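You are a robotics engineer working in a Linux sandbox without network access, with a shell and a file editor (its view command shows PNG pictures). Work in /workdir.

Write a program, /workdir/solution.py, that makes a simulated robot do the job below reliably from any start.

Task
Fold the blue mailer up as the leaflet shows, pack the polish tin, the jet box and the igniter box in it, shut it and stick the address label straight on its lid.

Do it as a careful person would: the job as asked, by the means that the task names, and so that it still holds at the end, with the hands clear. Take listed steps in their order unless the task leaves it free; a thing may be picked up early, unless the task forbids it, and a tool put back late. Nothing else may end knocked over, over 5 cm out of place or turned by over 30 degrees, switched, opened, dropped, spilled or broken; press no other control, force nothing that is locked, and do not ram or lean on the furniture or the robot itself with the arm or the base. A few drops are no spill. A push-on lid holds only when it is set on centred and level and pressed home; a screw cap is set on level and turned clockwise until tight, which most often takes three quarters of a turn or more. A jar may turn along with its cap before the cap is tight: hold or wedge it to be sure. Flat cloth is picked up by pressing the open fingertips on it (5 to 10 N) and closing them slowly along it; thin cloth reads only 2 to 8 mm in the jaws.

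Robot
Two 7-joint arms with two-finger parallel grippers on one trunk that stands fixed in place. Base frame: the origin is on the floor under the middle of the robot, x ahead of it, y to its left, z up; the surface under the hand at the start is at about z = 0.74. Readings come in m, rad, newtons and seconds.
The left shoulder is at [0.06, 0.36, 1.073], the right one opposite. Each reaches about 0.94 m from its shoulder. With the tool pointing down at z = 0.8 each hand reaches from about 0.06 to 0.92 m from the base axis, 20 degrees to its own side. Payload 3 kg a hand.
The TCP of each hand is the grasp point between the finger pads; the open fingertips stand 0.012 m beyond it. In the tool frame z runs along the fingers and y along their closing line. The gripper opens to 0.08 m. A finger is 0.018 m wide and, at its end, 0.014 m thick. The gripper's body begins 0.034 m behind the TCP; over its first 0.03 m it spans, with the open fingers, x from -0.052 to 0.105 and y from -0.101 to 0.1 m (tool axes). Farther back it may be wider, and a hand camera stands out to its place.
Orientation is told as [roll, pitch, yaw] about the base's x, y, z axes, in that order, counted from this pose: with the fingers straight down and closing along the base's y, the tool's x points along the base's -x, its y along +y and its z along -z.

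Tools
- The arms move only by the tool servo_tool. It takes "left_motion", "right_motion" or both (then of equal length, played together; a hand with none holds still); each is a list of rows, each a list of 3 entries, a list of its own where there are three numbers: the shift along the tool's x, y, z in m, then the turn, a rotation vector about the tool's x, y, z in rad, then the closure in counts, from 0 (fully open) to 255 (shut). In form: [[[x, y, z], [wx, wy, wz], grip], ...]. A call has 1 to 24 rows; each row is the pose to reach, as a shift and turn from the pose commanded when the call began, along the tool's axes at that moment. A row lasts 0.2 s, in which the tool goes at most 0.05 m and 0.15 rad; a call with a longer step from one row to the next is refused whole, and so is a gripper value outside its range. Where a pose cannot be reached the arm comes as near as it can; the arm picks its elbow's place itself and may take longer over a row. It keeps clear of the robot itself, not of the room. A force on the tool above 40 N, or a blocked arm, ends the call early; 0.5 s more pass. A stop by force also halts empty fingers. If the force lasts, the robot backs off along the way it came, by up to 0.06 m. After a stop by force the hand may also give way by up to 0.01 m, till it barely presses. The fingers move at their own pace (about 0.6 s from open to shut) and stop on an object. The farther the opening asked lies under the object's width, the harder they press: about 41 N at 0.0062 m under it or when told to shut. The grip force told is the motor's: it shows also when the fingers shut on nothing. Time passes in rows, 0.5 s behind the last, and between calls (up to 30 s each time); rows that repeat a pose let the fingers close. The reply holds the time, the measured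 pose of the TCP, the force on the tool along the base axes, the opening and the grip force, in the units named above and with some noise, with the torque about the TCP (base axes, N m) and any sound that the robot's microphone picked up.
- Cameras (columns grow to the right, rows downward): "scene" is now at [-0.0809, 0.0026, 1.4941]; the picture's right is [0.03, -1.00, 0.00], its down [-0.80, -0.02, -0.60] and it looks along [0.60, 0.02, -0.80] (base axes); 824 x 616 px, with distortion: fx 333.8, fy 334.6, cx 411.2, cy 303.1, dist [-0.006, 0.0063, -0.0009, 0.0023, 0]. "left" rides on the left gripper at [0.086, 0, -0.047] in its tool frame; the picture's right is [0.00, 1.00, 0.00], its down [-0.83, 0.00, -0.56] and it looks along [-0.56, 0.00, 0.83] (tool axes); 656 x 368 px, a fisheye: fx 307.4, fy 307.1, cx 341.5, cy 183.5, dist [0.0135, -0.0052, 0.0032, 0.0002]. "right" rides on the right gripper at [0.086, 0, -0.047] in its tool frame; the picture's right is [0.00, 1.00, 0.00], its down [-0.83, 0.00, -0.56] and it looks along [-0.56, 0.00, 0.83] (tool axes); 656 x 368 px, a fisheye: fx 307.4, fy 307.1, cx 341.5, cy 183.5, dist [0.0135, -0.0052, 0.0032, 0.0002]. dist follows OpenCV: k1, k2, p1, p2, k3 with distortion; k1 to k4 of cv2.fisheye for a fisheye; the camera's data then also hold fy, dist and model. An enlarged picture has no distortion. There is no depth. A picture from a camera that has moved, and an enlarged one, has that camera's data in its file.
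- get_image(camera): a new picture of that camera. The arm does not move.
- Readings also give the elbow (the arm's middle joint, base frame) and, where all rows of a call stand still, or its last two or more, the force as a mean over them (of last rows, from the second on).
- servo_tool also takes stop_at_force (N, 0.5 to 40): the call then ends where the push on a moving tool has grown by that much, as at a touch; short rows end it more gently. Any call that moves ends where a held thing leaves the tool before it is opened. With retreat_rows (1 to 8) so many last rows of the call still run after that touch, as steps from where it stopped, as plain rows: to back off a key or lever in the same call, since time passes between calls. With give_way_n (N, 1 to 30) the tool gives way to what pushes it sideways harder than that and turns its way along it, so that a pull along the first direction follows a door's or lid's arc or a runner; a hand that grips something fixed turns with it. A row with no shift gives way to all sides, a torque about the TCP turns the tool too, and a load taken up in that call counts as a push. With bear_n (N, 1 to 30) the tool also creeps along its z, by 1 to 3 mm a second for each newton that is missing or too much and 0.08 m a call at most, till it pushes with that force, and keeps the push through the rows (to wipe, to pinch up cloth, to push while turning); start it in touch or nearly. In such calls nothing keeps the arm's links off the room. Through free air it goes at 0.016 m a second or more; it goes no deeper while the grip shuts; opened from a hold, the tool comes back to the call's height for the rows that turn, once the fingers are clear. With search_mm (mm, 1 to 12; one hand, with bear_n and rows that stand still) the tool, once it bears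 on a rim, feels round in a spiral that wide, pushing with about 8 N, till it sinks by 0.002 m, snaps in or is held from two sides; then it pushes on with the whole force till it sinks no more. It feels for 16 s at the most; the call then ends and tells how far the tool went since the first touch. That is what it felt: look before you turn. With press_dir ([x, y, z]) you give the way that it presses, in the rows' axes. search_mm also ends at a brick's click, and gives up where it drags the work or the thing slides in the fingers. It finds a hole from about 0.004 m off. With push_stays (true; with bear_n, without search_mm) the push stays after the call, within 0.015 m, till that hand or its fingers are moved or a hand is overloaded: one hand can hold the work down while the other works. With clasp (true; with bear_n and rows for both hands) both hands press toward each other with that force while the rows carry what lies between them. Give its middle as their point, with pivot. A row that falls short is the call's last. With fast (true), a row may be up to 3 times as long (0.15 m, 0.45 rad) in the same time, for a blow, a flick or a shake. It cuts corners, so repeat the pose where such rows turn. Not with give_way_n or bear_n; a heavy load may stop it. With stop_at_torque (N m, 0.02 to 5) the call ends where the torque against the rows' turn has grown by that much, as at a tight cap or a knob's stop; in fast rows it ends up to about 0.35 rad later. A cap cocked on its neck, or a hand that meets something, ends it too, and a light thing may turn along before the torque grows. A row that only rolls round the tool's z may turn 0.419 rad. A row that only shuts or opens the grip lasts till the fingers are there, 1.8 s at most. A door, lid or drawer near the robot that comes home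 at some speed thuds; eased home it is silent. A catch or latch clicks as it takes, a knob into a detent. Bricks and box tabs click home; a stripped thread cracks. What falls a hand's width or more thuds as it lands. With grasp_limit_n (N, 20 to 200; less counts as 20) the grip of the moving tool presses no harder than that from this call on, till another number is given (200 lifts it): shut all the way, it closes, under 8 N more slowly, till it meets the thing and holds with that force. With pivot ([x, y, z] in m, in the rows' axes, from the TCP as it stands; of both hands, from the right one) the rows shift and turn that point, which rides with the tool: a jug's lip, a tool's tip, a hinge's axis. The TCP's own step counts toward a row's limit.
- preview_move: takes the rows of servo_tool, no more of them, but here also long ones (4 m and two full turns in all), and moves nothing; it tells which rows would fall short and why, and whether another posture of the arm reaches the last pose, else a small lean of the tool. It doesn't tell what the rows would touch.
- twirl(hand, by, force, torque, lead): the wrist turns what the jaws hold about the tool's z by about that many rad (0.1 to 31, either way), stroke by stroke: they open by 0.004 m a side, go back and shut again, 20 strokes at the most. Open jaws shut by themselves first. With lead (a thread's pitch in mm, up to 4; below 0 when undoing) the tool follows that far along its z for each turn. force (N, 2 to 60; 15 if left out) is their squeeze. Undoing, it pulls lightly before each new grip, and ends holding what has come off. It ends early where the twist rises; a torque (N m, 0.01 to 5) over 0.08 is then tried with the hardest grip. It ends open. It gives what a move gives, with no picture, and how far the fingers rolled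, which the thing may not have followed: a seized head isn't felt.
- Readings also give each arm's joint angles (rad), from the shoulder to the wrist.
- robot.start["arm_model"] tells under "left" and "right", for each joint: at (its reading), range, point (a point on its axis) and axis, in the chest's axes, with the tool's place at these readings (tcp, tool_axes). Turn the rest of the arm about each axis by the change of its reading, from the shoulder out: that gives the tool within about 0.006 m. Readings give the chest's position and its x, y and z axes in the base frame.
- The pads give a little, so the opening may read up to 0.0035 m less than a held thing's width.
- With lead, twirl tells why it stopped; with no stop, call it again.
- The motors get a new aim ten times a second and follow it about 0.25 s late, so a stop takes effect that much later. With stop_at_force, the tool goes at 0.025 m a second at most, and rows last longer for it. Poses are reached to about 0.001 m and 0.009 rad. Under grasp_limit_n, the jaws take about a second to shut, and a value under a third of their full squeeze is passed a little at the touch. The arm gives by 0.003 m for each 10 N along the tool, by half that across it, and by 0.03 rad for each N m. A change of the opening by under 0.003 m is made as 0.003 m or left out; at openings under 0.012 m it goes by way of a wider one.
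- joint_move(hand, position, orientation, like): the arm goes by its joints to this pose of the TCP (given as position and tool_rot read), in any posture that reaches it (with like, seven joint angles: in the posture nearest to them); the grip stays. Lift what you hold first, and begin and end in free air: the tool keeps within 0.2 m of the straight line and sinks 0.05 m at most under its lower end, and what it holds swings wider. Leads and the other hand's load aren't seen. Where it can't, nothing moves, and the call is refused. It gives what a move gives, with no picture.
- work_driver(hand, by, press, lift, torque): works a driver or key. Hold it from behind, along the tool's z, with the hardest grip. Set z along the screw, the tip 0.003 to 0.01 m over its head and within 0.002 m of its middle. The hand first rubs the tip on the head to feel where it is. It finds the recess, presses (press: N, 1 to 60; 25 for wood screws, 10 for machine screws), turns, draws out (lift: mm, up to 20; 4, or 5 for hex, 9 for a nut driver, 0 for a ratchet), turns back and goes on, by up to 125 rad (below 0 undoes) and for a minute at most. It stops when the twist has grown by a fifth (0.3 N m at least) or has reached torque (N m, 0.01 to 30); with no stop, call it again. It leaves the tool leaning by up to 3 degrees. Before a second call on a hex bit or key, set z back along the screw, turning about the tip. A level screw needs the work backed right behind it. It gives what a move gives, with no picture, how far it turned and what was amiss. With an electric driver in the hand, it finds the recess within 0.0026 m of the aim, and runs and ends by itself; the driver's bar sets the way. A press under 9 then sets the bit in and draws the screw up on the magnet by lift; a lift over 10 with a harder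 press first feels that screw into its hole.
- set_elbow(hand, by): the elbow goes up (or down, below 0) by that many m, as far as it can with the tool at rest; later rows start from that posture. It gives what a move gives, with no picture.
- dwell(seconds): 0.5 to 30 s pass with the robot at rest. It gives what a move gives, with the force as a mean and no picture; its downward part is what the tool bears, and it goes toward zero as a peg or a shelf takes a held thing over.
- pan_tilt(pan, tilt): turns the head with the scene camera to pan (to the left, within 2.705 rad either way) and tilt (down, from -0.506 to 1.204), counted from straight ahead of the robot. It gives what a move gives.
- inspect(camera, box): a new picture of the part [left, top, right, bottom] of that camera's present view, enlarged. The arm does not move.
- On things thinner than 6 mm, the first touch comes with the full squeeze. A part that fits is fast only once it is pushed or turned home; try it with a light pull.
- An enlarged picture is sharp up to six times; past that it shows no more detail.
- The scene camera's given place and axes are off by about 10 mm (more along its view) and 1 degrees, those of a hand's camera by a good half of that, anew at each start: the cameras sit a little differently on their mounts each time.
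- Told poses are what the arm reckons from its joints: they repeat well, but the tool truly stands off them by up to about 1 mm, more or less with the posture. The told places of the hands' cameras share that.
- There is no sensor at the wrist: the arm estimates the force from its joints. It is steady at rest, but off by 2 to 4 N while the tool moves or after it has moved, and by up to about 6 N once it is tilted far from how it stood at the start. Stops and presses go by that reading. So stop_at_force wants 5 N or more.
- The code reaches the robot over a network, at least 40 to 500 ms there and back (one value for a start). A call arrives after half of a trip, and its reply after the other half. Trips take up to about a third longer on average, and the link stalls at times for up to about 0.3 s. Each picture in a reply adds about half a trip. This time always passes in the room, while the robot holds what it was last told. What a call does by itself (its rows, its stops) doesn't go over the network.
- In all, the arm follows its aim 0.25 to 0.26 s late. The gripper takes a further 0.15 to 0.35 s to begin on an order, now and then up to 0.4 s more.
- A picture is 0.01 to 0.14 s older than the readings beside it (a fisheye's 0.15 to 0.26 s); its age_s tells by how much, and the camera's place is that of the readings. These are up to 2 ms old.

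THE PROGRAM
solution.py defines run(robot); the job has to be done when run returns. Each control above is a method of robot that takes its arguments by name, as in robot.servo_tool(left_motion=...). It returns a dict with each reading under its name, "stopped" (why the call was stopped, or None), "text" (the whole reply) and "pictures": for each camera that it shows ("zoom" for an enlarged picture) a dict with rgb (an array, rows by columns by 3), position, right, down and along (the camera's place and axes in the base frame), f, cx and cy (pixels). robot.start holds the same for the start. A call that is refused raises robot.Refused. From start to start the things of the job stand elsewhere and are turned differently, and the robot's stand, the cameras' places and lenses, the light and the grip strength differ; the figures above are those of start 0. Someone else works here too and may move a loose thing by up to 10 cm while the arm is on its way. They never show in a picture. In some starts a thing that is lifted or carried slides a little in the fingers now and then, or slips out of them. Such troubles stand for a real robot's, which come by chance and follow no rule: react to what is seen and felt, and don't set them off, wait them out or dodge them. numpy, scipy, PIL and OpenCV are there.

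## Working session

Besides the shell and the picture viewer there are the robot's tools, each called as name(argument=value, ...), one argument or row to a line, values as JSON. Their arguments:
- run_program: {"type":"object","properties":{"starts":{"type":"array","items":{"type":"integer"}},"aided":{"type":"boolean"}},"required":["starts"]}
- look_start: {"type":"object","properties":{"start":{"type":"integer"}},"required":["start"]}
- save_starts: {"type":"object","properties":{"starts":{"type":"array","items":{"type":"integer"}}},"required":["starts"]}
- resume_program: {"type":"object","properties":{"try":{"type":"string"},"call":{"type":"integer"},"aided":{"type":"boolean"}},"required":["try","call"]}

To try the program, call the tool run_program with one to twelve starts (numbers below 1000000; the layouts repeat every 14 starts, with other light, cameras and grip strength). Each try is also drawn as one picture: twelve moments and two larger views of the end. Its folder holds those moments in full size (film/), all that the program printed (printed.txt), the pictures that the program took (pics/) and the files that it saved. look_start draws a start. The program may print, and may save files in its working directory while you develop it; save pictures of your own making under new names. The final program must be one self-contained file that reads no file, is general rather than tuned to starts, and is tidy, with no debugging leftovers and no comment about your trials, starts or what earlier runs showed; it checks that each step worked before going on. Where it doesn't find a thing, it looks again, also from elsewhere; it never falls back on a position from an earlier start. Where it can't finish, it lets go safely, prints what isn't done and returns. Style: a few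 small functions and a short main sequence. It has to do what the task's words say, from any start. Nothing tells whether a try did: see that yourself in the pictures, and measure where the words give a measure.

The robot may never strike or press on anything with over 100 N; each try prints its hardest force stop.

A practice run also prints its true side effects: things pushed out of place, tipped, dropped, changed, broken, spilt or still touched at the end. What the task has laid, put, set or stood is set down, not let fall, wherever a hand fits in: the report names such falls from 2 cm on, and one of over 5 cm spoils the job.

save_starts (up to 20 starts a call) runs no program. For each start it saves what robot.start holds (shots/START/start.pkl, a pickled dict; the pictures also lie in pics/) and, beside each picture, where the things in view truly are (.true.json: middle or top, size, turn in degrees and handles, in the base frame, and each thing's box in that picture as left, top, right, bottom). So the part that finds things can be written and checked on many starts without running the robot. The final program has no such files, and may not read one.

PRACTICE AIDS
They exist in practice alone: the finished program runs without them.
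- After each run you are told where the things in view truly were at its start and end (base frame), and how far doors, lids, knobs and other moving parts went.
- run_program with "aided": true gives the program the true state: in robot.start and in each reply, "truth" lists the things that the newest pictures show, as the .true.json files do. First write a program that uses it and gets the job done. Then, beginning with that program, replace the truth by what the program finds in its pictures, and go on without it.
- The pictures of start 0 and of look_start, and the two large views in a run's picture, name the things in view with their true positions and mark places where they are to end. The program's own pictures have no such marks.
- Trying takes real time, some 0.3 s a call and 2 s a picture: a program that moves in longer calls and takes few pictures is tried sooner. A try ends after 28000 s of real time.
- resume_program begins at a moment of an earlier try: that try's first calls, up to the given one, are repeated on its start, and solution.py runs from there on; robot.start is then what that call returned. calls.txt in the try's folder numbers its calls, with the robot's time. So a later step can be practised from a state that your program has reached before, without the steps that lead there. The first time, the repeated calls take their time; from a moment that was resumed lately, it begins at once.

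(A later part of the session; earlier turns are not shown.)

```bash
cd /workdir; cat src/6*
```

```text
# ---------------------------------------------------------------- folding the tray

def hold(job, h, spot, tool, gap, force):
    """Presses the card on the table with a hand that hovers over the spot."""
    tip = lowest(tool, gap)
    job.move(h, job.at((*spot, 60), tool, tip, gap), job.at((*spot, 15), tool, tip), job.at((*spot, 7), tool, tip))
    job.move(h, job.at((*spot, .5), tool, tip), step=.8)
    job.press(h, force)


def hold_base(job, h):
    job.move(h, job.at((55, h * 100, 120), aim(-90 * h, -22), gap=80))
    job.confirm()
    hold(job, h, (55, h * 80), aim(-90 * h, -22), 80, 20)


def hold_side(job, h):
    """Holds the blank by a side flap, out of the way of the lid and of the other hand."""
    u, v, lean, gap = (5, 197, 0, 80) if h == LEFT else (-14, -170, -12, 70)
    job.move(h, job.at((u, v + h * 20, 140), aim(-90 * h), gap=gap))
    job.confirm()
    hold(job, h, (u, v), aim(-90 * h, lean), gap, 23)


def leave(job, h):
    job.let_off(h)
    job.shift(h, (0, 0, 110))


def farther_hand(job):
    return LEFT if job.state['y'] < -30 else RIGHT


def check_hinge(job, name, expected, least, others={}):
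    job.look({**others, name: expected}, name)
    require(job.state[name] > least, f'the {name} stands at {job.state[name]:.0f} degrees only')


def raise_front(job):
    """Pushes a fingertip against the edge of the flat front wall and swings the wall up by friction."""
    h = farther_hand(job)
    tool, tip, v = aim(-90 * h), (0, h * 14, 12), h * 30
    hold_base(job, -h)
    job.move(h, job.at((-133, v, 120), tool, tip, 0), job.at((-131, v, 10), tool, tip))
    job.move(h, job.at((-131, v, 4), tool, tip))
    error = job.tip(h, tip) - (-131, v, 4)
    at = lambda place: job.at(place - error, tool, tip)
    job.move(h, at((-131, v, 2)))
    job.move(h, at((-131, v, -2.5)), step=.6)
    error[2] -= job.tip(h, tip)[2] - .3
    job.move(h, at((-131, v, 4)), at((-131, v, 4)), at((-131, v, 1.3)))
    job.move(h, at((-117.3, v, 1.3)), step=1)
    hinge = (job.tip(h, tip)[0] + 62.5, v)
    job.move(h, at(swing(hinge, (-1, 0), 58.3, 0) - 3 * UP), step=.8)
    angles = (0, 2.7, 6.7, 12.6, 20.8, 29, 37.3, 45.5, 53.8, 62, 70, 72)
    job.move(h, *[at(swing(hinge, (-1, 0), 58.3, a) + min(a, 10) * .15 * UP) for a in angles])
    job.move(h, job.at((-125, v, 60), tool, tip), step=10)
    job.shift(h, (0, 0, 70))
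    leave(job, -h)
    check_hinge(job, 'front wall', 33, 22)


def pinch_front(job, h, v):
    """Takes the leaning front wall between half open jaws, sets it upright and grips it."""
    start, tool = swing((-61.5, v), (-1, 0), 62.5, job.state['front wall']) + (8, 0, -12), aim(-90 * h)
    job.move(h, job.at(start + 100 * UP, tool, gap=40), job.at(start + 45 * UP, tool))
    job.move(h, job.at(start, tool), job.at(start + (11, 0, 0), tool), job.at((-76, v, 38), aim(-90 * h, -10)),
             job.at((-61.5, v, 42), aim(-90 * h, -20)), step=8)
    job.grip(h, 3, 'front wall')


def slide(job, h, place, lift=0):
    """Takes the mailer to a place by the card that the hand grips."""
    start, box = job.goal[h], job.box
    job.state.update(place)
    end = box.carry(job.box, start)
    job.move(h, *[(pose[0] + z * UP, *pose[1:]) for pose, z in ((start, lift), (end, lift), (end, lift / 2))], step=15)
    job.move(h, end, step=2)


def crease_back(job):
    """Draws the blank to where there is room, holds its back wall down and swings the base up by the front wall."""
    h, place = farther_hand(job), clearest(job, ROOM_OPEN)
    tool, holder, v = aim(-90 * h, -20), aim(180, -24, -8 * h), h * 80
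    hold_base(job, -h)
    pinch_front(job, h, v)
    job.let_off(-h)
    job.move(-h, job.at((60, -h * 150, 140), aim(90 * h, -22)))
    slide(job, h, place)
    job.move(-h, job.at((80, -h * 150, 140), aim(135 * h, -24), gap=0), job.at((110, -h * 150, 140), holder))
    hold(job, -h, (85, -h * 88), holder, 0, 18)
    at = lambda a: job.at(swing((61.5, v), (-1, 0), 123, a) + 1.5 * UP, turn('y', a / 5) @ tool, TIP - 40.5 * tool[2])
    job.move(h, *[at(a) for a in (*range(5, 81, 5), *range(72, 34, -8))])
    job.let_off(-h, job.box.axes @ (10, 0, 28))
    job.move(-h, job.at((130, -h * 270, 130), aim(180)))
    job.move(h, *[at(a) for a in (30, 24, 18, 12, 7, 4, 2.5, 1.5)])
    job.move(h, job.at((-66, v, 40), tool, gap=40))
    job.move(h, job.at((-95, v, 32), aim(-90 * h)), job.at((-100, v, 100), aim(-90 * h)), step=15)
    job.play({k: [job.at((0, k * 260, 200), aim(-90 * k))] for k in NAME})
    check_hinge(job, 'back wall', 28, 18, {'front wall': 50})


def lid_pose(job, h, rest, angle, by=(0, 0, 0)):
    """The pose in which one finger bears the tuck flap with the back wall at this angle."""
    depth = np.interp(angle, [rest, rest + 25, 90], [26, 12, 22])
    tool = turn('y', np.interp(angle, [95, 140], [2, 15])) @ aim(-90 * h, np.interp(angle, [95, 140], [-18, 0]))
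    place = swing((61.5, h * 48), (1, 0), 238, angle) + swing((0, 0), (1, 0), -depth, max(angle, 90))
    return job.at(place + by, tool, (0, h * 40, 12), 80)


def push_lid(job, h, top):
    """Swings the lid up by the tip of its tuck flap, which ends between the open jaws."""
    rest = min(job.state['back wall'], 64)
    job.move(h, job.at((100, h * 130, 270), aim(-90 * h)), *[lid_pose(job, h, rest, rest, by) for by in ((22, 0, 60), (22, 0, 0), (6, 0, -4))])
    job.move(h, *[lid_pose(job, h, rest, a) for a in (*np.arange(rest, rest + 16, 2), *np.arange(rest + 16, top, 5), top)])
    return rest


def overfold_back(job):
    """Folds the back wall far over, so that it springs back less."""
    hold_side(job, LEFT)
    rest = push_lid(job, RIGHT, 140)
    job.move(RIGHT, *[lid_pose(job, RIGHT, rest, a) for a in range(132, 60, -8)], *[lid_pose(job, RIGHT, rest, 64, (22, 0, z)) for z in (0, 50)])
    job.move(RIGHT, job.at((60, -220, 280), aim(70)))
    leave(job, LEFT)
    check_hinge(job, 'back wall', 62, 38)


def on_ear(hinge, h, sense, angle, reach, tool):
    """Where the fingertip is that holds an upright ear at this angle; sense is the way it turns."""
    along = turn('z', sense * angle) @ (0, h, 0)
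    return behind(hinge + reach * along, sense * np.cross(UP, along), tool)


def fold_back_ear(job, h):
    def at(a, by=(0, 0, 0)):
        gap, hinge = np.interp(a, [40, 90], [80, 46]), (np.interp(a, [0, 40, 90, 150], [76, 68, 74, 82]), h * 95, 26)
        tool = aim(-h * np.interp(a, [0, 80], [70, 0]), np.interp(a, [0, 120], [-18, -10]), -h * np.interp(a, [60, 120], [0, 10]))
        return job.at(on_ear(hinge, h, h, a, np.interp(a, [0, 90, 140], [48, 44, 38]), tool) + by, tool, finger(h, gap), gap)
    ear = f'{NAME[h]} back ear'
    hold_side(job, -h)
    job.move(h, *[at(-8, (24, h * v, z)) for v, z in ((80, 170), (45, 90), (35, 30), (30, -2), (0, -2))])
    job.move(h, *[at(a) for a in range(-8, 171, 12)], at(170, (10, 0, 0)), step=12)
    job.move(h, at(150, (0, 0, 5)), at(130, (-3, 0, 15)), at(130, (-15, 0, 70)), step=15)
    job.move(h, job.at((-20, h * 170, 140), aim(0)))
    leave(job, -h)
    check_hinge(job, ear, 92, 70, {'back wall': 45})


def overfold_front(job, h=LEFT):
    """Folds the front wall far over and holds it there, so that it stays upright."""
    tool, tip, hinge = aim(0, 6, -h * 4), (-9, -h * 14, 12), (-61.5, h * 60)

    def at(a, by=(0, 0, 0)):
        place = swing(hinge, (-1, 0), 62.5, a) - (1.5, 0, 7) if a <= 90 else swing(hinge, (-1, 0), 56, a - 2) + 1.5 * UP
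        return job.at(place + by, tool, tip)
    hold_side(job, -h)
    job.move(h, *[job.at(place, tool, tip, 0) for place in ((-90, h * 110, 130), (-117, h * 60, 70), (-117, h * 60, 34))])
    job.move(h, *[at(a) for a in range(54, 139, 6)], step=12)
    job.move(h, at(138, (3, 0, -20)), step=2)
    job.robot.dwell(seconds=3)
    job.move(h, *[at(a) for a in range(138, 70, -9)], job.at((-85, h * 80, 110), tool, tip), step=12)
    leave(job, -h)
    check_hinge(job, 'front wall', 87, 80, {'left front ear': -15, 'right front ear': -15})


def fold_front_ear(job, h):
    """Starts the ear with the near finger, sweeps it in with the far one, then squeezes it against the front wall."""
    def at(a, side, by=(0, 0, 0)):
        tool, hinge = aim(-h * 90, np.interp(a, [90, 130], [-20, -12])), (-63.5, h * 95, np.interp(a, [60, 110], [12, 26]))
        return job.at(on_ear(hinge, h, -h, a, np.interp(a, [0, 90, 140], [46, 44, 40]), tool) + by, tool, finger(side * h, 50), 50)
    squeeze = lambda gap, u=-66, z=26: job.at((u + gap / 2, h * 60, z), aim(-h * 90, -12), gap=gap)
    ear = f'{NAME[h]} front ear'
    hold_side(job, -h)
    job.move(h, at(-20, -1, (-10, h * 20, 110)), at(-20, -1, (-12, h * 5, 50)), at(-20, -1, (-12, 0, 0)))
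    job.move(h, *[at(a, -1) for a in range(-20, 81, 10)], at(60, -1, (0, h * 36, 0)), at(25, 1, (0, h * 20, 0)), step=13)
    job.move(h, *[at(a, 1) for a in range(30, 141, 10)], step=12)
    job.move(h, *[squeeze(gap, -69) for gap in (40, 34, 28, 22, 17, 13)], *[squeeze(13)] * 3, step=6)
    job.move(h, *[squeeze(gap) for gap in (20, 28, 36, 44, 52, 60, 70, 80, 80)], squeeze(80, -77, 30), squeeze(80, -80, 90), step=15)
    leave(job, -h)
    check_hinge(job, ear, 90, 70, {'front wall': 86})


def on_flap(job, h, gap=None, by=(0, 0, 0)):
    """The pose around the tuck flap of the upright lid."""
    return job.at(np.add((61.5, h * 48, 207), by), aim(-90 * h, -25), gap=gap)


def clamp_flap(job, h):
    job.grip(h, 3, 'tuck flap')
    job.shift(h, -3.5 * UP)


def raise_lid(job, h):
    """Sets the lid upright by its tuck flap, grips that and presses the mailer on the table with it."""
    hold_side(job, -h)
    push_lid(job, h, 86)
    job.move(h, *[on_flap(job, h, gap, (-max(gap / 2 - 4, 0), 0, 0)) for gap in (80, 60, 40, 24, 12, 12, 0)], step=6)
    clamp_flap(job, h)
    job.state['back wall'] = 89
    leave(job, -h)


def grip_flap(job, h):
    job.move(h, job.at((20, h * 200, 290), aim(-60 * h), gap=50))
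    job.confirm()
    job.move(h, on_flap(job, h, 50, (-1.5, h * 27, 63)), on_flap(job, h, 50, (-1.5, 0, 0)))
    clamp_flap(job, h)


def drop_flap(job, h):
    job.move(h, on_flap(job, h, by=UP), step=3)
    job.jaws(h, 50)
    job.move(h, on_flap(job, h, by=(0, h * 27, 63)), job.at((20, h * 260, 270), aim(-60 * h)))


def lift_side(job, h, tilt=13):
    """Tilts the mailer with the hand at the tuck flap, gets a finger under the side flap and swings that upright."""
    box, held = job.box, job.goal[-h]
    tilted = lambda a: box.turned((0, -h * 98, 0), 'x', h * a)

    def under(a, lean=0, by=(0, 0, 0)):
        place = swing((-25, h * 98.3), (0, h), np.interp(a, [0, 45, 90], [131.7, 133, 131]), a) + 1.5 * UP
        return tilted(lean).pose(place + turn('x', -h * lean) @ by, aim(0, 0, -h * np.interp(a, [0, 90], [30, 15])), (0, -h * 14, 0), 0)
    job.move(-h, *[box.carry(tilted(a), held) for a in (*range(1, tilt, 4), tilt, tilt)])
    job.move(h, under(-7, tilt, (0, h * 30, 110)), under(-7, tilt, (0, h * 22, 0)), under(-7, tilt))
    job.move(h, *[under(a, tilt) for a in range(-4, 25, 4)], step=8)
    shares = np.linspace(.2, 1, 5)
    job.play({h: [under(24 + 26 * k, tilt * (1 - k)) for k in shares], -h: [box.carry(tilted(tilt * (1 - k)), held) for k in shares]})
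    job.move(h, *[under(a) for a in range(55, 91, 5)], step=10)


def astride_wall(job, h, width, z, gap):
    return job.at((-25, h * (100 - width / 2), z), aim(0), gap=gap)


def roll_wall(job, h):
    """Rolls the inner wall over with one finger while the other comes down outside."""
    def at(a):
        tool = aim(0, 0, -h * np.interp(a, [90, 150, 200, 240], [15, 8, 8, 0]))
        card = swing((-25, h * (98.3 if a <= 180 else 91.5)), (0, h), np.interp(a, [90, 180, 181, 270], [54, 48, 41, 38]), a) + 64.6 * UP
        place = behind(card, (0, -h * sin(a), cos(a)), tool)
        gap = max(105 - h * place[1], 0)
        return job.at(place, tool, finger(-h, gap), gap)
    job.move(h, *[at(a) for a in range(100, 241, 10)], astride_wall(job, h, 29, 27, 30), step=10)


def squeeze_wall(job, h, z):
    """Loosens the jaws and shuts them again; tells whether the inner wall now lies against the outer one."""
    width = min(job.opening(h), 20)
    job.move(h, *[astride_wall(job, h, width + 4, z, width + 4)] * 4, *[astride_wall(job, h, max(width - 4, 9), z, 0)] * 6, step=1.2)
    return job.holds(h, 8.7)


def latch_wall(job, h):
    """Works the tabs of the inner wall over the base with short squeezes, then presses them home with the palm."""
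    at = lambda *pose: astride_wall(job, h, *pose)
    job.clicks = 0
    for _ in range(10):
        with contextlib.suppress(Trouble):
            if not job.clicks and squeeze_wall(job, h, 24) and squeeze_wall(job, h, 19.5):
                job.move(h, at(9, 16, 0), *[at(9, 13.5, 13)] * 3, step=.7)
    require(job.clicks, f'the tabs of the {NAME[h]} wall did not click home')
    job.move(h, at(9, 12, 13), step=.7)
    job.move(h, at(9, 22, 13), *[at(36, 24, 40)] * 2, at(36, 100, 40), job.at((-45, h * 200, 150), aim(0)), step=20)


def fold_side(job, h):
    if h == LEFT:
        raise_lid(job, -h)
    else:
        move_box(job, -h, ROOM_HALF)
        grip_flap(job, -h)
    lift_side(job, h)
    roll_wall(job, h)
    latch_wall(job, h)
    job.park(h)
    drop_flap(job, -h)
    upright = ('wall', 'wall top', 'inner wall', 'front ear', 'back ear')
    job.state.update({'front wall': 89, **{f'{NAME[h]} {name}': 90 for name in upright}})
    job.look({'back wall': 90})


def move_box(job, h, room, berth=0):
    place = clearest(job, room, berth)
    if np.linalg.norm([(place[key] - job.state[key]) * weight for key, weight in (('x', 1), ('y', 1), ('yaw', 4))]) > 20:
        grip_flap(job, h)
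        slide(job, h, place, lift=11)
        drop_flap(job, h)
        job.look()
```

```bash
cd /workdir; cat src/7* src/8*; cat build; cat dev/shim.py
```

```text
# ---------------------------------------------------------------- packing

LOOSE = {'x': 10, 'y': 10, 'z': 8, 'yaw': 10, 'pitch': 6, 'roll': 6}


def find(job, h, names):
    """Searches the table from the head, and for what is missed there with a hand's camera."""
    view, found = job.zoom(job.box.out((60, 0, 0)), 620), {}
    for name in names:
        state = spot(job, name, view)
        state = state and spot(job, name, job.zoom(frame(state).origin, 170), state)
        for v in (300, 420, 120):
            state = state or spot(job, name, view_from_above(job, h, (40, h * v), 20, 400))
        require(state, f'the {name} is not in sight')
        found[name] = state
    return found


def grip_axes(name, items):
    """The tool's axes that keep the fingers off the other items, leaning out where the item lies near the shoulder."""
    (length, width), centre = THINGS[name][1:3], frame(items[name]).origin
    others = np.vstack([outline(other, state) for other, state in items.items() if other != name] + [np.zeros(3)]) - centre

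    def cost(yaw):
        clearance = (np.abs(others @ turn('z', yaw))[:, :2] - (9, width + 22)).max(1).min()
        return 20 * max(8 - clearance, 0) + abs(yaw + 30)
    yaw = (items[name]['yaw'] + 135) % 180 - 135 if length > width else min(range(-120, 60, 10), key=cost)
    out = (centre - (60, 360, 0)) * (1, 1, 0)
    lean = np.clip((345 - np.linalg.norm(out)) / 4, 0, 14)
    return Rotation.from_rotvec(np.cross(out, UP) / np.linalg.norm(out) * -np.radians(lean)).as_matrix() @ aim(yaw)


def approach(job, h, name, items):
    """Comes over an item and measures its place with two cameras, again if it turns out to lie elsewhere."""
    for _ in range(4):
        before, tool = frame(items[name]).origin, grip_axes(name, items)
        job.move(h, *[(before - 100 * tool[:, 2], tool, 2 * THINGS[name].width + 18)] * 2)
        views = [job.picture(NAME[h]), job.zoom(before, 170)]
        state = spot(job, name, views[0], items[name]) or spot(job, name, views[1], items[name])
        require(state, f'the {name} is gone')
        items[name] = fit(THINGS[name].shape, views, state, LOOSE, (10, 6, 4, 3, 3))
        if np.linalg.norm(frame(items[name]).origin - before) < 20:
            return
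    raise Trouble(f'the {name} does not lie still')


def pick(job, h, name):
    items = find(job, h, [item for item in ITEMS if item in job.loose])
    approach(job, h, name, items)
    tool, place = grip_axes(name, items), frame(items[name]).out((0, 0, -8.5)) - 1.5 * UP
    at = lambda z: (place + z * UP - tool @ TIP, tool, None)
    job.move(h, at(60), at(25), at(15), at(6))
    job.move(h, at(0), step=.8, stop_at_force=7)
    if job.reply['stopped']:
        job.shift(h, 2 * UP)
    job.grip(h, 2 * THINGS[name].width - 1.3, name)
    job.move(h, at(20), at(job.state['z'] + 85 - place[2]), step=30)


def pack(job, name, h=LEFT):
    thing, (v, roll) = THINGS[name], ITEMS[name]
    tool, low = aim(0, 0, roll), 16 if roll else 21.5
    pick(job, h, name)
    job.move(h, job.at((-5, 200, 88), aim(0)), step=30)
    require(job.holds(h, 2 * thing.width - 1.3), f'the {name} slipped out')
    job.confirm()
    job.move(h, job.at((0, v, 88), aim(0)), job.at((0, v, 76), tool), step=30)
    if job.holds(h, 2 * thing.width - 1.3):
        job.move(h, job.at((0, v, low + 8), tool), step=20)
        job.move(h, job.at((0, v, low), tool), step=1.2)
        job.jaws(h, 2 * thing.width + 7)
    job.move(h, job.at((0, v, 50), tool), job.at((0, v, 90), aim(0)), *[job.at((-10, v, 150), aim(0), gap=80)] * 3, step=25)
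    _, score = search(thing.shape, job.picture(NAME[h]), job.placed(*job.box.out((0, 0, 20))), 70, range(-90, 90, 9))
    job.move(h, job.at((-20, 220, 190), aim(0)))
    job.look()
    require(score > .27, f'the {name} is not in the mailer')
    job.loose.remove(name)


# ---------------------------------------------------------------- shutting

def on_wing(job, h, u, gap, out=0):
    return job.at((u, h * (63 + out), 146), aim(-90 * h, -72), gap=gap)


def squeeze_wing(job, h):
    """Sweeps a wing of the upright lid round with one finger and squeezes it flat against the lid."""
    tool = aim(-90 * h, -72)

    def at(a, by=(0, 0, 0)):
        card = (61.5, h * 87, 146) + np.interp(a, [0, 90, 140], [42, 40, 36]) * np.array([-sin(a), h * cos(a), 0])
        return job.at(behind(card, (-cos(a), -h * sin(a), 0), tool) + by, tool, finger(-h, 50), 50)
    job.move(h, job.at((70, h * 250, 210), aim(-90 * h, -30), gap=50), at(-12, (0, h * 50, 35)), at(-12))
    job.move(h, *[at(a) for a in range(-6, 141, 8)], step=10)
    job.move(h, *[on_wing(job, h, max(48.3 + gap * .233, 63 - gap / 2), gap) for gap in (44, 38, 32, 26, 20, 14, 14, 8, 8, 8)], step=6)
    job.move(h, *[on_wing(job, h, 61.5, 0)] * 4)
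    require(job.holds(h, 5.5), f'the {NAME[h]} wing is not folded flat')


def free_wing(job, h, lid=0):
    at = lambda gap, out=0: job.box.carry(tipped(job, lid), on_wing(job, h, (66 if gap < 14 else 69) - gap / 2, gap, out))
    job.move(h, *[at(gap) for gap in (12, 12, 20, 28, 36, 44, 50, 50)], at(50, 45), step=8)
    job.shift(h, job.box.axes @ (0, h * 45, 70))
    job.move(h, job.at((40, h * 260, 230), aim(-80 * h, -30)))


def fold_wing(job, h):
    grip_flap(job, -h)
    squeeze_wing(job, h)
    free_wing(job, h)
    drop_flap(job, -h)
    job.state[f'{NAME[h]} wing'] = 97
    job.look()


def tipped(job, lid):
    return job.box.turned((61.5, 0, 64.5), 'y', -lid)


def wedge_axes(h, upright=50):
    """The tool's axes in the frame of the tipped lid, for a hand that is upright when the lid is tipped that far."""
    return turn('y', upright) @ aim(-90 * h, -5)


def on_lid(job, h, lid, gap, upright=50):
    """The pose with the far fingertip on the lid; at a gap of 53 the near one holds the tuck flap at 110 degrees."""
    return tipped(job, lid).pose((63, h * 10, 133), wedge_axes(h, upright), (0, h * gap / 2, 12), gap)


def fold_tuck(job, h, lid):
    def at(a, by=(0, 0, 0)):
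        card = (61.5, h * 10, 184.1) + np.interp(a, [0, 100], [45, 35]) * np.array([-sin(a), 0, cos(a)])
        return tipped(job, lid).pose(behind(card, (-cos(a), 0, -sin(a)), wedge_axes(h)) + by, wedge_axes(h), finger(-h, 78), 78)
    job.move(h, at(-10, (35, 0, 40)), at(-10))
    job.move(h, *[at(a) for a in range(0, 101, 10)], step=10)
    job.move(h, *[on_lid(job, h, lid, gap) for gap in (62, 57, 53, 53)], step=10)


def shut(job, h=LEFT, lid=30):
    """One hand folds the second wing and tips the lid by it, the other folds the tuck flap and steers it in."""
    grip_flap(job, h)
    squeeze_wing(job, -h)
    drop_flap(job, h)
    held = job.goal[-h]
    job.move(-h, *[job.box.carry(tipped(job, a), held) for a in range(5, lid + 1, 5)], step=10)
    fold_tuck(job, h, lid)
    free_wing(job, -h, lid)
    job.move(h, *[on_lid(job, h, a, 53) for a in (*range(lid + 4, 60, 4), *range(60, 69))])
    job.move(h, *[on_lid(job, h, 68, 53 + k * 3.25, 50 + k * 2.2) for k in range(1, 9)], *[on_lid(job, h, a, 79, a) for a in range(69, 90)])
    job.shift(h, -6 * UP, step=.8)
    height = job.tip(h, TIP)[2]
    job.shift(h, 50 * UP, step=10)
    job.state.update({f'{NAME[-h]} wing': 100, 'tuck flap': 89, 'lid': 91})
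    job.look()
    require(height < 69, 'the lid did not go home')


# ---------------------------------------------------------------- labelling

PINCH = turn('y', -40) @ aim(-90, 62)


def measure_label(job, h):
    """The label's frame, as the hand's camera sees it from close above."""
    state = find(job, h, ['label'])['label']
    job.move(h, *[(frame(state).origin + 130 * UP, aim(20, 10), 30)] * 2)
    view = job.picture(NAME[h])
    view.rgb *= 1.25 / np.nanpercentile(view.colours(view.project(state, ground(frame(state).origin, 30, 3)))[..., 0], 75)
    state = fit(LABEL, [view], state, {'x': 10, 'y': 10, 'z': 4, 'yaw': 6}, (16, 12, 8, 6, 4, 3, 3))
    require(support(LABEL, view, state) > .4, 'the label is not where it seemed to be')
    return frame(state)


def on_label(label, u, z, gap):
    return label.pose((u, -16, z), PINCH, (0, -gap / 2, 2), gap)


def peel_label(job, h):
    """Lifts the label's free end with the lower finger, pinches it and peels it off."""
    label = measure_label(job, h)
    require(np.linalg.norm(job.box.into(label.origin)[:2]) > 110, 'the label is no longer on its feeder')
    at = lambda u, z, gap: on_label(label, u, z, gap)
    job.move(h, label.pose((-20, -20, 135), aim(0, 0, 50)), at(-76, 70, 30), at(-70, 15, 30))
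    job.move(h, at(-52, -4, 30), step=8)
    job.move(h, at(-45, 0, 30), at(-43, 10, 30), at(-38, 22, 30), step=4)
    job.move(h, *[at(-38, 22, gap) for gap in (24, 18, 12, 6, 0, 0, 0, 0)])
    job.move(h, at(-28, 45, 0), at(-22, 70, 0), at(-22, 110, 0), step=8)


def lay_label(job, h, label):
    """Lays the hanging label down far end first; the other hand pins that end before the jaws let go."""
    at = lambda u, z, gap=0: on_label(label, u, z, gap)
    tool = aim(90 * h, -25)
    pin = lambda v, z: label.pose((34, -h * v, z), tool, lowest(tool), 0)
    job.move(h, at(-4, 110))
    job.move(h, at(-4, 80), step=10)
    job.move(h, at(-4, 74), at(-14, 63), at(-24, 50), at(-32, 35), step=3)
    job.move(-h, pin(200, 150), pin(90, 90), pin(12, 30))
    job.move(-h, pin(12, 4), step=8)
    job.move(-h, pin(12, -2), step=1.5)
    job.move(h, at(-36, 26), *[at(-36, 26, gap) for gap in (6, 12, 18, 24, 24, 24)], at(-46, 24, 24), at(-62, 24, 24), step=3)
    job.shift(h, label.axes @ (-25, -60, 70))
    job.shift(h, label.axes @ (60, -110, 50))
    job.shift(-h, 30 * UP)


def dab_label(job, h, label):
    at = lambda u, z: label.pose((u, 0, z), aim(0), gap=30)
    job.move(h, at(40, 25))
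    for u in range(40, -41, -16):
        job.move(h, at(u, 6), at(u, 1))
        job.move(h, at(u, -6 + u / 40), step=2)
        job.move(h, at(u, 6))
    job.move(h, at(-40, 60))


def stick_label(job, h=RIGHT):
    peel_label(job, h)
    label = Frame(job.box.out((0, -20, 66)), job.box.axes)
    lay_label(job, h, label)
    dab_label(job, -h, label)
    job.look()
    seen = measure_label(job, h)
    job.park()
    require((np.abs(job.box.into(seen.origin) - (0, -20, 65)) < (13, 20, 6)).all(), 'the label is not in its place on the shut lid')
    require(abs(seen.axes[:, 0] @ job.box.axes[:, 1]) < sin(5), 'the label is not straight')


# ---------------------------------------------------------------- the job

STEPS = [('find the blank', survey),
         ('raise the front wall', raise_front),
         ('raise the back wall', crease_back),
         ('fold the back wall over', overfold_back),
         ('fold the right back ear in', fold_back_ear, RIGHT),
         ('fold the left back ear in', fold_back_ear, LEFT),
         ('fold the front wall over', overfold_front),
         ('fold the left front ear in', fold_front_ear, LEFT),
         ('fold the right front ear in', fold_front_ear, RIGHT),
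         ('fold the left side wall', fold_side, LEFT),
         ('fold the right side wall', fold_side, RIGHT),
         ('set the mailer clear of the items', move_box, LEFT, ROOM_PACK, 90),
         *[(f'pack the {name}', pack, name) for name in ITEMS],
         ('set the mailer clear of the label feeder', move_box, LEFT, ROOM_SHUT),
         ('fold the left wing in', fold_wing, LEFT),
         ('shut the lid', shut),
         ('stick the label on', stick_label)]


def let_go(job):
    """Sets down an item that a hand holds, opens the jaws and draws both hands clear."""
    for h in sorted(NAME, key=lambda h: -job.goal[h][0][2]):
        with contextlib.suppress(Trouble, job.robot.Refused):
            if job.gap[h] == 0 and job.opening(h) > 20:
                job.shift(h, (TABLE + 15 - job.goal[h][0][2]) * UP, step=5, stop_at_force=8)
            elif job.read(h, 'force')[2] > 5:
                job.let_off(h, job.read(h, 'force')[2] * .35 * UP)
            job.jaws(h, min(job.opening(h) + (10 if job.opening(h) > 20 else 35), 80))
            job.shift(h, -70 * job.goal[h][1][:, 2], step=10)
            job.shift(h, (0, h * 30, max(TABLE + 270 - job.goal[h][0][2], 1)))
            job.park(h)


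def attempt(job, step, *args):
    """Does a step, and after trouble lets go, looks again and repeats it."""
    for again in range(3):
        try:
            if again and step is not survey:
                job.look()
            step(job, *args)
            return True
        except (Trouble, job.robot.Refused) as trouble:
            print('Trouble:', trouble)
            let_go(job)
    return False


def run(robot):
    job = Job(robot)
    for i, (_, *step) in enumerate(STEPS):
        if not attempt(job, *step):
            print('Not done:', ', '.join(text for text, *_ in STEPS[i:]))
            return
    print('The mailer is folded, packed, shut and labelled.')
#!/usr/bin/env python3
"""build [final] [assist] [tries] [upto=N] [resume=RUN:STEP [call=N]] -> solution.py"""
import sys, glob, pickle, py_compile, numpy as np
a = dict((x.split('=') + [1])[:2] for x in sys.argv[1:])
s = ''.join(open(f).read() for f in sorted(glob.glob('/workdir/src/*.py')))
def plain(v): return {k: plain(x) for k, x in v.items()} if isinstance(v, dict) else v.tolist() if isinstance(v, (np.ndarray, np.generic)) else v
if 'final' not in a:
    R = None
    if 'resume' in a:
        d, k = a['resume'].split(':'); d = glob.glob(f'/workdir/runs/{d}*')[0]
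        R = plain([x for x in pickle.load(open(d + '/log.pkl', 'rb'))['steps'] if x['step'] == int(k)][0])
        if 'call' in a:
            L = pickle.load(open(d + '/log.pkl', 'rb')); c = [c for c in L['calls'] if c['n'] == int(a['call'])][0]
            R.update(call=c['n'], state=plain(c['box']), gap={h: round(80 - c['rows'][n + '_motion'][-1][2] * 80 / 255, 1) if n + '_motion' in c['rows'] else 0 for h, n in ((1, 'left'), (-1, 'right'))})
        print('resume', d.split('/')[-1], 'call', R['call'])
    s += f"\nASSIST, TRIES, UPTO, RESUME = {'assist' in a}, {3 if 'tries' in a else 1}, {a.get('upto', 99)}, {R!r}\n" + open('/workdir/dev/shim.py').read()
    if 'extra' in a: s += open(a['extra']).read()
open('/workdir/solution.py', 'w').write(s); py_compile.compile('/workdir/solution.py', doraise=True)


# ======== development shim
import pickle, sys, time
LOG = {'calls': [], 'looks': [], 'steps': []}
SHORT = lambda n: ''.join(w[0] for w in n.split()).upper() if n != 'lid' else 'lid'
class Spy:
    def __init__(s, robot):
        s.r, s.n, s.truth, s.start, s.Refused = robot, (RESUME or {}).get('call', 0), {}, robot.start, robot.Refused
    def __getattr__(s, name):
        def call(**o):
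            r = getattr(s.r, name)(**o); s.n += 1; f = sys._getframe(1); where = []
            while f and f.f_code.co_name not in ('attempt', 'run'):
                if f.f_code.co_name not in ('send', 'play', 'move', 'shift', 'jaws', 'grip', '<listcomp>', '<lambda>', 'picture', 'zoom'): where.append(f'{f.f_code.co_name}:{f.f_lineno}')
                f = f.f_back
            if r.get('truth') and r.get('pictures'): s.truth = {t['name'].replace('blue mailer ', '').replace('lid wing', 'wing').replace('outer ', ''): t for t in r['truth']}
            more = [m for m in r['text'].split('head pan')[-1].split('\n')[1:] if 'stops so far' not in m and m.strip()] if name == 'servo_tool' else []
            if r.get('stopped') and 'left the tool' not in r['stopped']: print('  STOP', s.n, where[:2], r['stopped'][11:45])
            elif more and not r.get('stopped') and 'click' not in more[0]: print('  NOTE', s.n, where[:2], ' | '.join(more)[:200])
            LOG['calls'].append(dict(n=s.n, name=name, where=where, box=dict(JOB[0].state) if JOB else {}, options={k: v for k, v in o.items() if 'motion' not in k}, hands=[k[0] for k in o if 'motion' in k], more=more, rows={k: v for k, v in o.items() if 'motion' in k}, goal=JOB and dict(JOB[0].goal), tail=r['text'][-400:],
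                                     truth=s.truth if r.get('pictures') else None, **{k: v for k, v in r.items() if k not in ('pictures', 'text', 'truth')}))
            return r
        return call
JOB, LAST = [], [0]
def versus(job):
    T, s = job.robot.truth, job.state; m = T.get('blue mailer'); now = np.array([s['x'], s['y'], s['yaw']]); out = '(%.0f %.0f %.0f)' % tuple(now) if (abs(now - LAST[0]) > (5, 5, 2)).any() else ''; LAST[0] = now
    e = m and np.array([s['x'] - m['centre'][0] * 1000, s['y'] - m['centre'][1] * 1000, s['z'] - 740, s['yaw'] - m['yaw'] - 90])
    if m and (abs(e) > (2.3, 2.3, 1.2, 1)).any(): out += ' ERR %.1f %.1f z%.1f y%.1f' % tuple(e)
    return out + ' ' + ' '.join('%s=%.0f/%.0f' % (SHORT(n), s.get(n, 0), t['now']) for n, t in T.items() if 'now' in t and abs(s.get(n, 0) - t['now']) > 3.5)
_look = Job.look
def look(job, hinges={}, doubtful=None):
    before = dict(job.state); _look(job, hinges, doubtful); T = job.robot.truth
    LOG['looks'].append(dict(n=job.robot.n, before=before, hinges=dict(hinges), doubtful=doubtful, after=dict(job.state), truth=T, white=dict(job.white)))
    print('', versus(job), *['%s%.0f' % (SHORT(n), job.state[n]) for n in hinges], end=';')
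    if ASSIST and 'blue mailer' in T:
        m = T['blue mailer']; true = dict(x=m['centre'][0] * 1000, y=m['centre'][1] * 1000, yaw=m['yaw'] + 90)
        if max(abs(true[k] - job.state[k]) * w for k, w in (('x', 1), ('y', 1), ('yaw', 2))) > 3: job.state.update(true); print('  ASSISTED')
        job.state.update({n: T[n]['now'] if n in T else a for n, a in hinges.items()})
Job.look = look
_send = Arms.send
def send(job, paths, options):
    try: return _send(job, paths, options)
    except Trouble as e:
        if 'short' in str(e):
            for h, path in paths.items():
                print('  SHORT', job.robot.n, LOG['calls'][-1]['where'][:2], NAME[h], 'at', job.box.into(job.measured(h)[0]).round(), 'for', job.box.into(path[-1][0]).round(), job.read(h, 'joint angles').round(2), job.reply['text'].split('head pan')[-1].split('\n', 1)[-1][:300])
                job.goal[h] = job.measured(h); near = int(np.argmin([np.linalg.norm(p[0] - job.goal[h][0]) for p in path]))
                print('   ', job.robot.preview_move(**{f'{NAME[h]}_motion': job.rows(h, path[near:])})['text'][:330])
        raise
Arms.send = send
_attempt = attempt
def attempt(job, step, *args):
    i = [tuple(s[1:]) == (step, *args) for s in STEPS].index(True)
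    if RESUME and i < RESUME['step'] or i > UPTO: return True
    if not JOB:
        JOB.append(job)
        if RESUME:
            job.loose, job.clutter = RESUME['loose'], np.array(RESUME['clutter'])
            job.state, job.white, job.gap = RESUME['state'], {k: np.array(v) for k, v in RESUME['white'].items()}, RESUME['gap']
            job.overview = View({**{k: np.array(v) if isinstance(v, list) else v for k, v in RESUME['overview'].items()}, 'rgb': np.zeros((616, 824, 3))}, 'scene')
    LOG['steps'].append(dict(step=i, call=job.robot.n, state=dict(job.state), white=dict(job.white), gap=dict(job.gap), loose=list(job.loose), clutter=None if job.clutter is None else job.clutter.round(), overview=job.overview and {k: v for k, v in job.overview.picture.items() if k != 'rgb'}))
    print('\n' * (i % 6 == 0) + ' #%d@%d' % (i, job.robot.n), end=''); first = len(LOG['calls'])
    if TRIES == 1:
        try: step(job, *args); ok = True
        except (Trouble, job.robot.Refused) as e: print('Trouble:', e); ok = False; job.zoom(job.box.out((40, 0, 40)), 310); print('  at', versus(job))
    else: ok = _attempt(job, step, *args)
    if step is survey: print('', versus(job), end='')
    F = [(np.linalg.norm(c[n + '_force']), c['n'], c['where'][0]) for c in LOG['calls'][first:] for n in NAME.values() if n + '_force' in c]
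    if F and max(F)[0] > 31: print(' force %.0f at %d %s' % max(F))
    return ok
_run = run
def run(robot):
    try: _run(Spy(robot))
    finally: pickle.dump(LOG, open('log.pkl', 'wb'))
def probe(job, tag, *spots):
    T = {}
    for at in spots: job.zoom(job.box.out(at), 125); T.update(job.robot.truth)
    m = T.get('blue mailer'); B = job.box
    print('   ', tag, m and '%s y%.0f' % (B.into(np.array(m['centre']) * 1000).round(), m['yaw'] + 90 - job.state['yaw']) or '', *['%s=%.1f' % (SHORT(n), t['now']) for n, t in sorted(T.items()) if abs(t.get('now', 0)) > 1.5],
          *['%s%s z%.1f' % (NAME[h][0], (job.read(h, 'force') @ B.axes).round(), job.tip(h, TIP)[2]) for h in NAME])
_measure_label = measure_label
def measure_label(job, h):
    F = _measure_label(job, h); t = job.robot.truth.get('address label'); yaw = np.degrees(np.arctan2(F.axes[1, 0], F.axes[0, 0]))
    print(' label', job.box.into(F.origin).round(), round(yaw - job.state['yaw'], 1), t and 'err %s %.1f' % ((F.origin - np.array(t['centre']) * 1000).round(1), yaw - 90 - t['yaw']), end=''); return F
```

```bash
cd /workdir; cat dev/w.py; cat dev/x0.py; cat dev/x1.py; ls runs | tail -20; python3 dev/w.py 099_start23 099_start21 099_start24 | cut -c1-400
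```

```text
"""w.py RUNS : roll_wall traces"""
import sys; exec(open('/workdir/dev/r.py').read())
for pat in sys.argv[1:]:
  for d in sorted(glob.glob('/workdir/runs/' + pat + '*')):
    R = Run(d.split('/')[-1]); last = -9
    for n in sorted(R.calls('roll_wall', 'servo_tool') + R.calls('latch_wall', 'servo_tool')):
        c = R.C[n]; k = 'left' if 'l' in c['hands'] else 'right'; B = frame(c['box']); h = 1 if k == 'left' else -1
        p = B.into(np.array(c[k + '_position']) * 1000 + Rotation.from_euler('xyz', c[k + '_tool_rot']).as_matrix() @ DOWN @ TIP); F = np.array(c[k + '_force']) @ B.axes
        if n > last + 1: print('\n' + d[-11:], n, k[0], end=' ')
        last = n
        if p[2] < 60: print('[v%.0f z%.0f o%.1f F%.0f%s]' % (h * p[1], p[2], c[k + '_opening'] * 1000, F[2], ' C' * str(c['more']).count('click') + ' STOP' * bool(c['stopped'])), end='')
def pw(job, h, tag):
    T = {}
    for at in ((-20, h * 90, 50),): job.zoom(job.box.out(at), 110); T.update(job.robot.truth)
    print('\n  ', tag, 'o%.1f g%.0f' % (job.opening(h), job.read(h, 'grip_force')), job.tip(h, TIP).round(1), (job.read(h, 'force') @ job.box.axes).round(), 'clicks', job.clicks, *['%s=%.1f' % (SHORT(n), t['now']) for n, t in sorted(T.items()) if 'now' in t and (NAME[h] in n and 'wall' in n)], end='')
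_move = Job.move
def move(job, h, *a, **k):
    _move(job, h, *a, **k); f = sys._getframe(1)
    if f.f_code.co_name in ('shut', 'fold_tuck') or f.f_back.f_code.co_name == 'shut' and f.f_code.co_name == 'shift':
        job.zoom(job.box.out((0, 0, 90)), 200); T = job.robot.truth; m = T.get('blue mailer'); B = job.box
        print('\n ', f.f_lineno, m and B.into(np.array(m['centre']) * 1000).round(), *['%s=%.1f' % (SHORT(n), T[n]['now']) for n in ('lid', 'tuck flap', 'left wing', 'right wing', 'front wall') if n in T], (job.read(h, 'force') @ B.axes).round(), 'z%.1f o%.1f' % (job.tip(h, TIP)[2], job.opening(h)), end='')
Job.move = move
090_start18
090_start20
090_start22
091_start22
092_start15
092_start18
092_start20
092_start22
093_start22
094_start22
095_start22
096_start15
097_start15
098_start14
098_start16
098_start17
098_start19
099_start21
099_start23
099_start24

099_start23 194 l [v86 z27 o30.0 F3][v94 z27 o9.0 F6][v94 z22 o9.0 F6][v94 z22 o12.9 F21][v95 z24 o9.0 F0][v95 z22 o9.0 F7][v95 z22 o12.9 F19][v95 z24 o9.0 F-1][v96 z22 o9.0 F5][v95 z22 o12.9 F20][v95 z24 o9.0 F-1][v95 z22 o9.0 F5][v95 z22 o12.9 F19][v95 z24 o9.0 F-0][v96 z22 o9.0 F5][v95 z22 o12.9 F20][v95 z24 o9.0 F-2][v96 z22 o9.0 F6][v95 z22 o12.9 F20][v95 z24 o9.0 F-1][v95 z22 o9.0 F6][v94 z2
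099_start21 169 l [v86 z28 o30.4 F5][v93 z27 o9.0 F9][v94 z22 o9.0 F8][v94 z22 o13.0 F22][v95 z24 o9.0 F1][v94 z22 o9.0 F7][v94 z22 o13.0 F22][v95 z25 o9.0 F2][v95 z22 o9.0 F7][v94 z20 o13.0 F17 C C][v94 z20 o13.0 F22]
099_start21 211 r [v86 z27 o29.8 F4][v93 z27 o9.1 F9][v94 z21 o9.1 F5 C C][v93 z20 o13.2 F16][v93 z20 o13.2 F21]
099_start24 172 l [v88 z29 o30.2 F6][v89 z28 o22.0 F2 STOP][v93 z27 o8.9 F8][v95 z20 o9.1 F3 C C][v93 z19 o13.1 F15][v93 z19 o13.1 F18]
099_start24 209 r [v85 z27 o30.0 F0][v93 z24 o2.7 F0][v96 z23 o2.7 F0][v97 z23 o2.7 F0][v97 z23 o2.7 F1][v97 z23 o2.7 F0][v97 z23 o2.7 F1][v97 z23 o2.7 F0][v97 z23 o2.7 F-1][v97 z23 o2.7 F0][v96 z23 o2.7 F-0]
099_start24 242 r [v86 z28 o30.4 F3][v93 z27 o8.9 F9][v95 z20 o9.1 F3 C C][v94 z19 o13.1 F14][v94 z19 o13.1 F18]
```

```bash
cd /workdir; python3 dev/w.py 08[5-9] 09[0-8] 2>&1 | cut -c1-260 | head -70
```

```text
086_start26 162 l [v86 z28 o30.0 F2][v93 z24 o14.3 F0][v93 z22 o14.5 F12][v97 z22 o9.0 F12][v96 z22 o13.0 F20][v96 z22 o13.0 F30][v94 z24 o11.5 F0][v94 z23 o12.3 F8][v96 z23 o9.0 F5][v95 z22 o13.8 F20][v95 z22 o13.5 F29][v93 z24 o12.5 F-0][v93 z22 o12.7 F19][v
089_start26 163 l [v86 z28 o30.5 F2][v92 z27 o19.5 F10][v92 z27 o19.2 F28][v93 z27 o16.3 F26][v93 z24 o16.5 F28][v93 z23 o16.8 F29][v93 z24 o15.0 F-0][v94 z22 o15.2 F10][v98 z22 o9.0 F6][v97 z20 o13.0 F14 C C][v96 z20 o13.0 F23]
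089_start26 204 r [v86 z29 o30.2 F2][v92 z29 o18.5 F12][v92 z28 o18.5 F28][v94 z29 o15.2 F23][v93 z23 o16.3 F20][v93 z22 o16.5 F23][v93 z26 o16.3 F4][v93 z25 o16.3 F12][v98 z24 o9.0 F12][v96 z20 o13.0 F14 C C][v95 z20 o13.0 F19]
090_start15 163 l [v86 z28 o29.9 F2][v91 z29 o17.0 F12][v91 z28 o16.8 F26][v96 z26 o9.2 F19 C C][v96 z19 o13.1 F13][v96 z19 o13.1 F20]
090_start15 199 r [v86 z28 o29.9 F0][v92 z29 o18.2 F13][v92 z28 o18.2 F30][v97 z24 o9.2 F17 C C][v97 z19 o13.1 F13][v96 z19 o13.1 F21]
090_start18 163 l [v86 z28 o29.8 F2][v91 z27 o17.7 F11][v91 z27 o17.4 F26][v97 z25 o9.0 F20 C C][v97 z19 o13.0 F13][v97 z19 o13.0 F20]
090_start18 199 r [v87 z29 o30.4 F4][v92 z29 o17.4 F12][v92 z28 o17.4 F27][v97 z26 o9.0 F22 C C][v96 z19 o13.0 F12][v95 z19 o13.0 F19]
092_start15 183 l [v86 z28 o30.6 F4][v92 z28 o17.0 F13][v92 z27 o16.8 F26][v97 z25 o9.2 F20 C C][v97 z19 o13.1 F15][v96 z19 o13.1 F23]
092_start15 220 r [v85 z28 o29.9 F1][v92 z27 o17.9 F12][v91 z27 o17.7 F27][v97 z22 o9.2 F13 C C][v96 z19 o13.1 F14][v95 z19 o13.1 F21]
092_start18 171 l [v86 z28 o30.1 F1][v92 z29 o16.7 F12][v92 z27 o16.7 F23][v97 z26 o9.0 F17][v97 z19 o13.0 F13 C C][v97 z19 o13.0 F21]
092_start18 196 r [v86 z30 o30.4 F5][v91 z30 o16.7 F10][v91 z28 o16.7 F23][v96 z27 o9.0 F21][v94 z19 o13.0 F11 C C][v94 z19 o13.0 F18]
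092_start20 171 l [v86 z28 o29.6 F2][v91 z28 o17.7 F12][v91 z28 o17.7 F28][v93 z28 o14.1 F24][v94 z22 o14.3 F1 STOP]
092_start22 169 l [v86 z27 o30.6 F2][v92 z26 o20.5 F10][v92 z26 o20.3 F25][v93 z27 o18.2 F24][v93 z26 o18.2 F29][v92 z24 o18.6 F31][v93 z23 o15.6 F3][v93 z23 o15.6 F13][v97 z22 o9.1 F9][v96 z21 o13.1 F19 C C][v95 z21 o13.1 F27]
092_start22 211 r [v85 z27 o29.8 F1][v91 z27 o19.6 F8][v91 z27 o19.6 F26][v93 z27 o17.3 F22][v93 z25 o17.7 F24][v92 z23 o18.1 F26][v93 z24 o16.3 F2][v93 z23 o16.3 F12][v98 z23 o9.1 F12][v96 z20 o13.1 F15 C C][v96 z20 o13.1 F23]
098_start14 171 l [v87 z28 o30.2 F4][v94 z26 o9.0 F7][v94 z20 o13.0 F19 C C]
098_start14 205 r [v86 z27 o29.9 F4][v93 z26 o9.0 F11][v94 z19 o13.0 F19 C C]
098_start16 201 l [v86 z28 o30.0 F1][v94 z26 o9.0 F7][v94 z21 o13.3 F21][v95 z24 o8.9 F-0][v94 z22 o17.2 F-0 STOP]
098_start16 234 l [v92 z59 o44.0 F5 STOP]
098_start17 171 l [v86 z28 o30.2 F3][v94 z26 o9.0 F8][v94 z22 o14.0 F3 STOP]
098_start19 171 l [v86 z29 o30.1 F2][v93 z28 o9.0 F9][v95 z22 o13.0 F27][v96 z25 o8.8 F3][v94 z21 o13.3 F21 C C]
098_start19 195 r [v87 z26 o29.9 F-0][v95 z25 o9.0 F4][v95 z20 o13.0 F21 C C]
```

```bash
cd /workdir; cat dev/c.py; python3 dev/c.py 099_start23 186 200; cat dev/r.py
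```

```text
"""c.py RUN first last : calls in the mailer's frame"""
import sys; exec(open('/workdir/dev/v.py').read()); np.set_printoptions(precision=1, suppress=True, linewidth=200)
d = sorted(glob.glob('/workdir/runs/' + sys.argv[1] + '*'))[-1]; L = pickle.load(open(d + '/log.pkl', 'rb'))
for c in L['calls']:
    if (sys.argv[2].isdigit() and int(sys.argv[2]) <= c['n'] <= int(sys.argv[3]) or any(sys.argv[2] in w for w in c['where'])) and c['hands'] and 'yaw' in c['box']:
        B = frame(c['box']); o = []
        for n in ('left', 'right'):
            R = Rotation.from_euler('xyz', c[n + '_tool_rot']).as_matrix() @ DOWN; F = np.array(c[n + '_force']) @ B.axes
            if n[0] in c['hands'] or np.linalg.norm(F) > 6: o.append('%s %s F%s o%.1f' % (n[0].upper() if n[0] in c['hands'] else n[0], B.into(np.array(c[n + '_position']) * 1000 + R @ TIP), F.round(), c[n + '_opening'] * 1000))
        print(c['n'], c['where'][0], *o, *c['more'][:1] if not c['stopped'] else ['STOP'])
186 clamp_flap:742 l [  5.6 196.1   3.1] F[-7.  2. 24.] o79.6 R [ 61.1 -48.1 208. ] F[-0.  2.  9.] o2.7
187 let_off:405 L [  5.1 196.5  14.1] F[ 1.  0. -1.] o79.6 r [ 61.9 -48.  207.8] F[0. 2. 8.] o2.7
188 leave:578 L [  5.1 196.9 124.2] F[-0. -0. -1.] o79.6 r [ 61.9 -48.1 207.8] F[0. 1. 9.] o2.7
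189 lift_side:776 R [ 61.9 -94.1 213.8] F[-0.  2. 10.] o2.7
190 lift_side:777 L [-24.7 233.9  44.5] F[ 0.  0. -1.] o0.0 r [ 62.1 -94.7 213.9] F[ 1. -0. 12.] o2.7
191 lift_side:778 L [-24.8 210.3 111.1] F[ 0.  2. -2.] o0.0 r [ 62.1 -95.1 213.8] F[ 1. -0. 12.] o2.7
192 lift_side:780 L [-24.9 192.8  87.5] F[-1.  2.  2.] o0.0 R [ 61.9 -49.3 207.4] F[ 1. -1. 10.] o2.7
193 lift_side:781 L [-25.4 109.7 117.1] F[ 1.  3. -0.] o0.0 r [ 62.1 -49.2 207.4] F[ 1. -1. 10.] o2.7
194 roll_wall:796 L [-25.5  86.1  27.3] F[ 1. -1.  3.] o30.0 r [ 62.4 -48.5 207.5] F[-0. -0. 10.] o2.3
195 squeeze_wall:802 L [-24.9  93.6  27.2] F[-2.  3.  6.] o9.0 r [ 62.2 -49.3 207.5] F[-1. -2.  8.] o2.7
196 squeeze_wall:802 L [-24.9  93.9  22.1] F[-2. -2.  6.] o9.0 r [ 62.2 -49.2 207.5] F[-1. -1.  8.] o2.7
197 latch_wall:813 L [-24.8  93.6  21.8] F[-7.  0. 21.] o12.9 r [ 62.  -49.2 207.5] F[-1. -2.  8.] o2.7
198 squeeze_wall:802 L [-25.1  94.8  24.4] F[-1. -4.  0.] o9.0 r [ 62.2 -48.6 207.4] F[-0. -0.  9.] o2.7
199 squeeze_wall:802 L [-24.8  95.3  22.3] F[-2. -0.  7.] o9.0 r [ 62.2 -48.2 207.4] F[ 1.  1. 10.] o2.7
200 latch_wall:813 L [-24.6  95.   21.9] F[-3.  1. 19.] o12.9 r [ 61.9 -48.3 207.3] F[ 0. -0.  9.] o2.7
"""helpers for logged runs"""
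import pickle, glob, json, sys, os
for f in sorted(glob.glob('/workdir/src/*.py')): exec(compile(open(f).read(), f, 'exec'))
exec(open('/workdir/dev/v.py').read().split('\n', 2)[2]); np.set_printoptions(precision=2, suppress=True, linewidth=200)
class Run:
    def __init__(s, pat):
        s.d = sorted(glob.glob('/workdir/runs/' + pat + '*'))[-1]; s.L = pickle.load(open(s.d + '/log.pkl', 'rb')); s.C = {c['n']: c for c in s.L['calls']}
        s.files = sorted(glob.glob(s.d + '/pics/*.png'), key=lambda f: int(os.path.basename(f).split('_')[0]))
        s.pc = [c['n'] for c in s.L['calls'] if c['name'] in ('get_image', 'inspect')]; s.files = s.files[-len(s.pc):]
        s.white = s.L['steps'][-1]['white']
    def view(s, n):
        f = s.files[s.pc.index(n)]; p = json.load(open(f[:-3] + 'json')); p['rgb'] = cv2.imread(f)[..., ::-1]; cam = f.split('_')[-1][:-4].replace('zoom', 'scene')
        return View(p, cam, np.array(s.white[cam]))
    def calls(s, name, kind=None): return [n for n, c in s.C.items() if any(name in w for w in c['where']) and (kind is None or c['name'] == kind)]
    def job(s, n):
        j = Job.__new__(Job); j.state = dict(s.C[n]['box']); j.white = s.white; j.zoom = lambda *a: s.view(n); return j
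```

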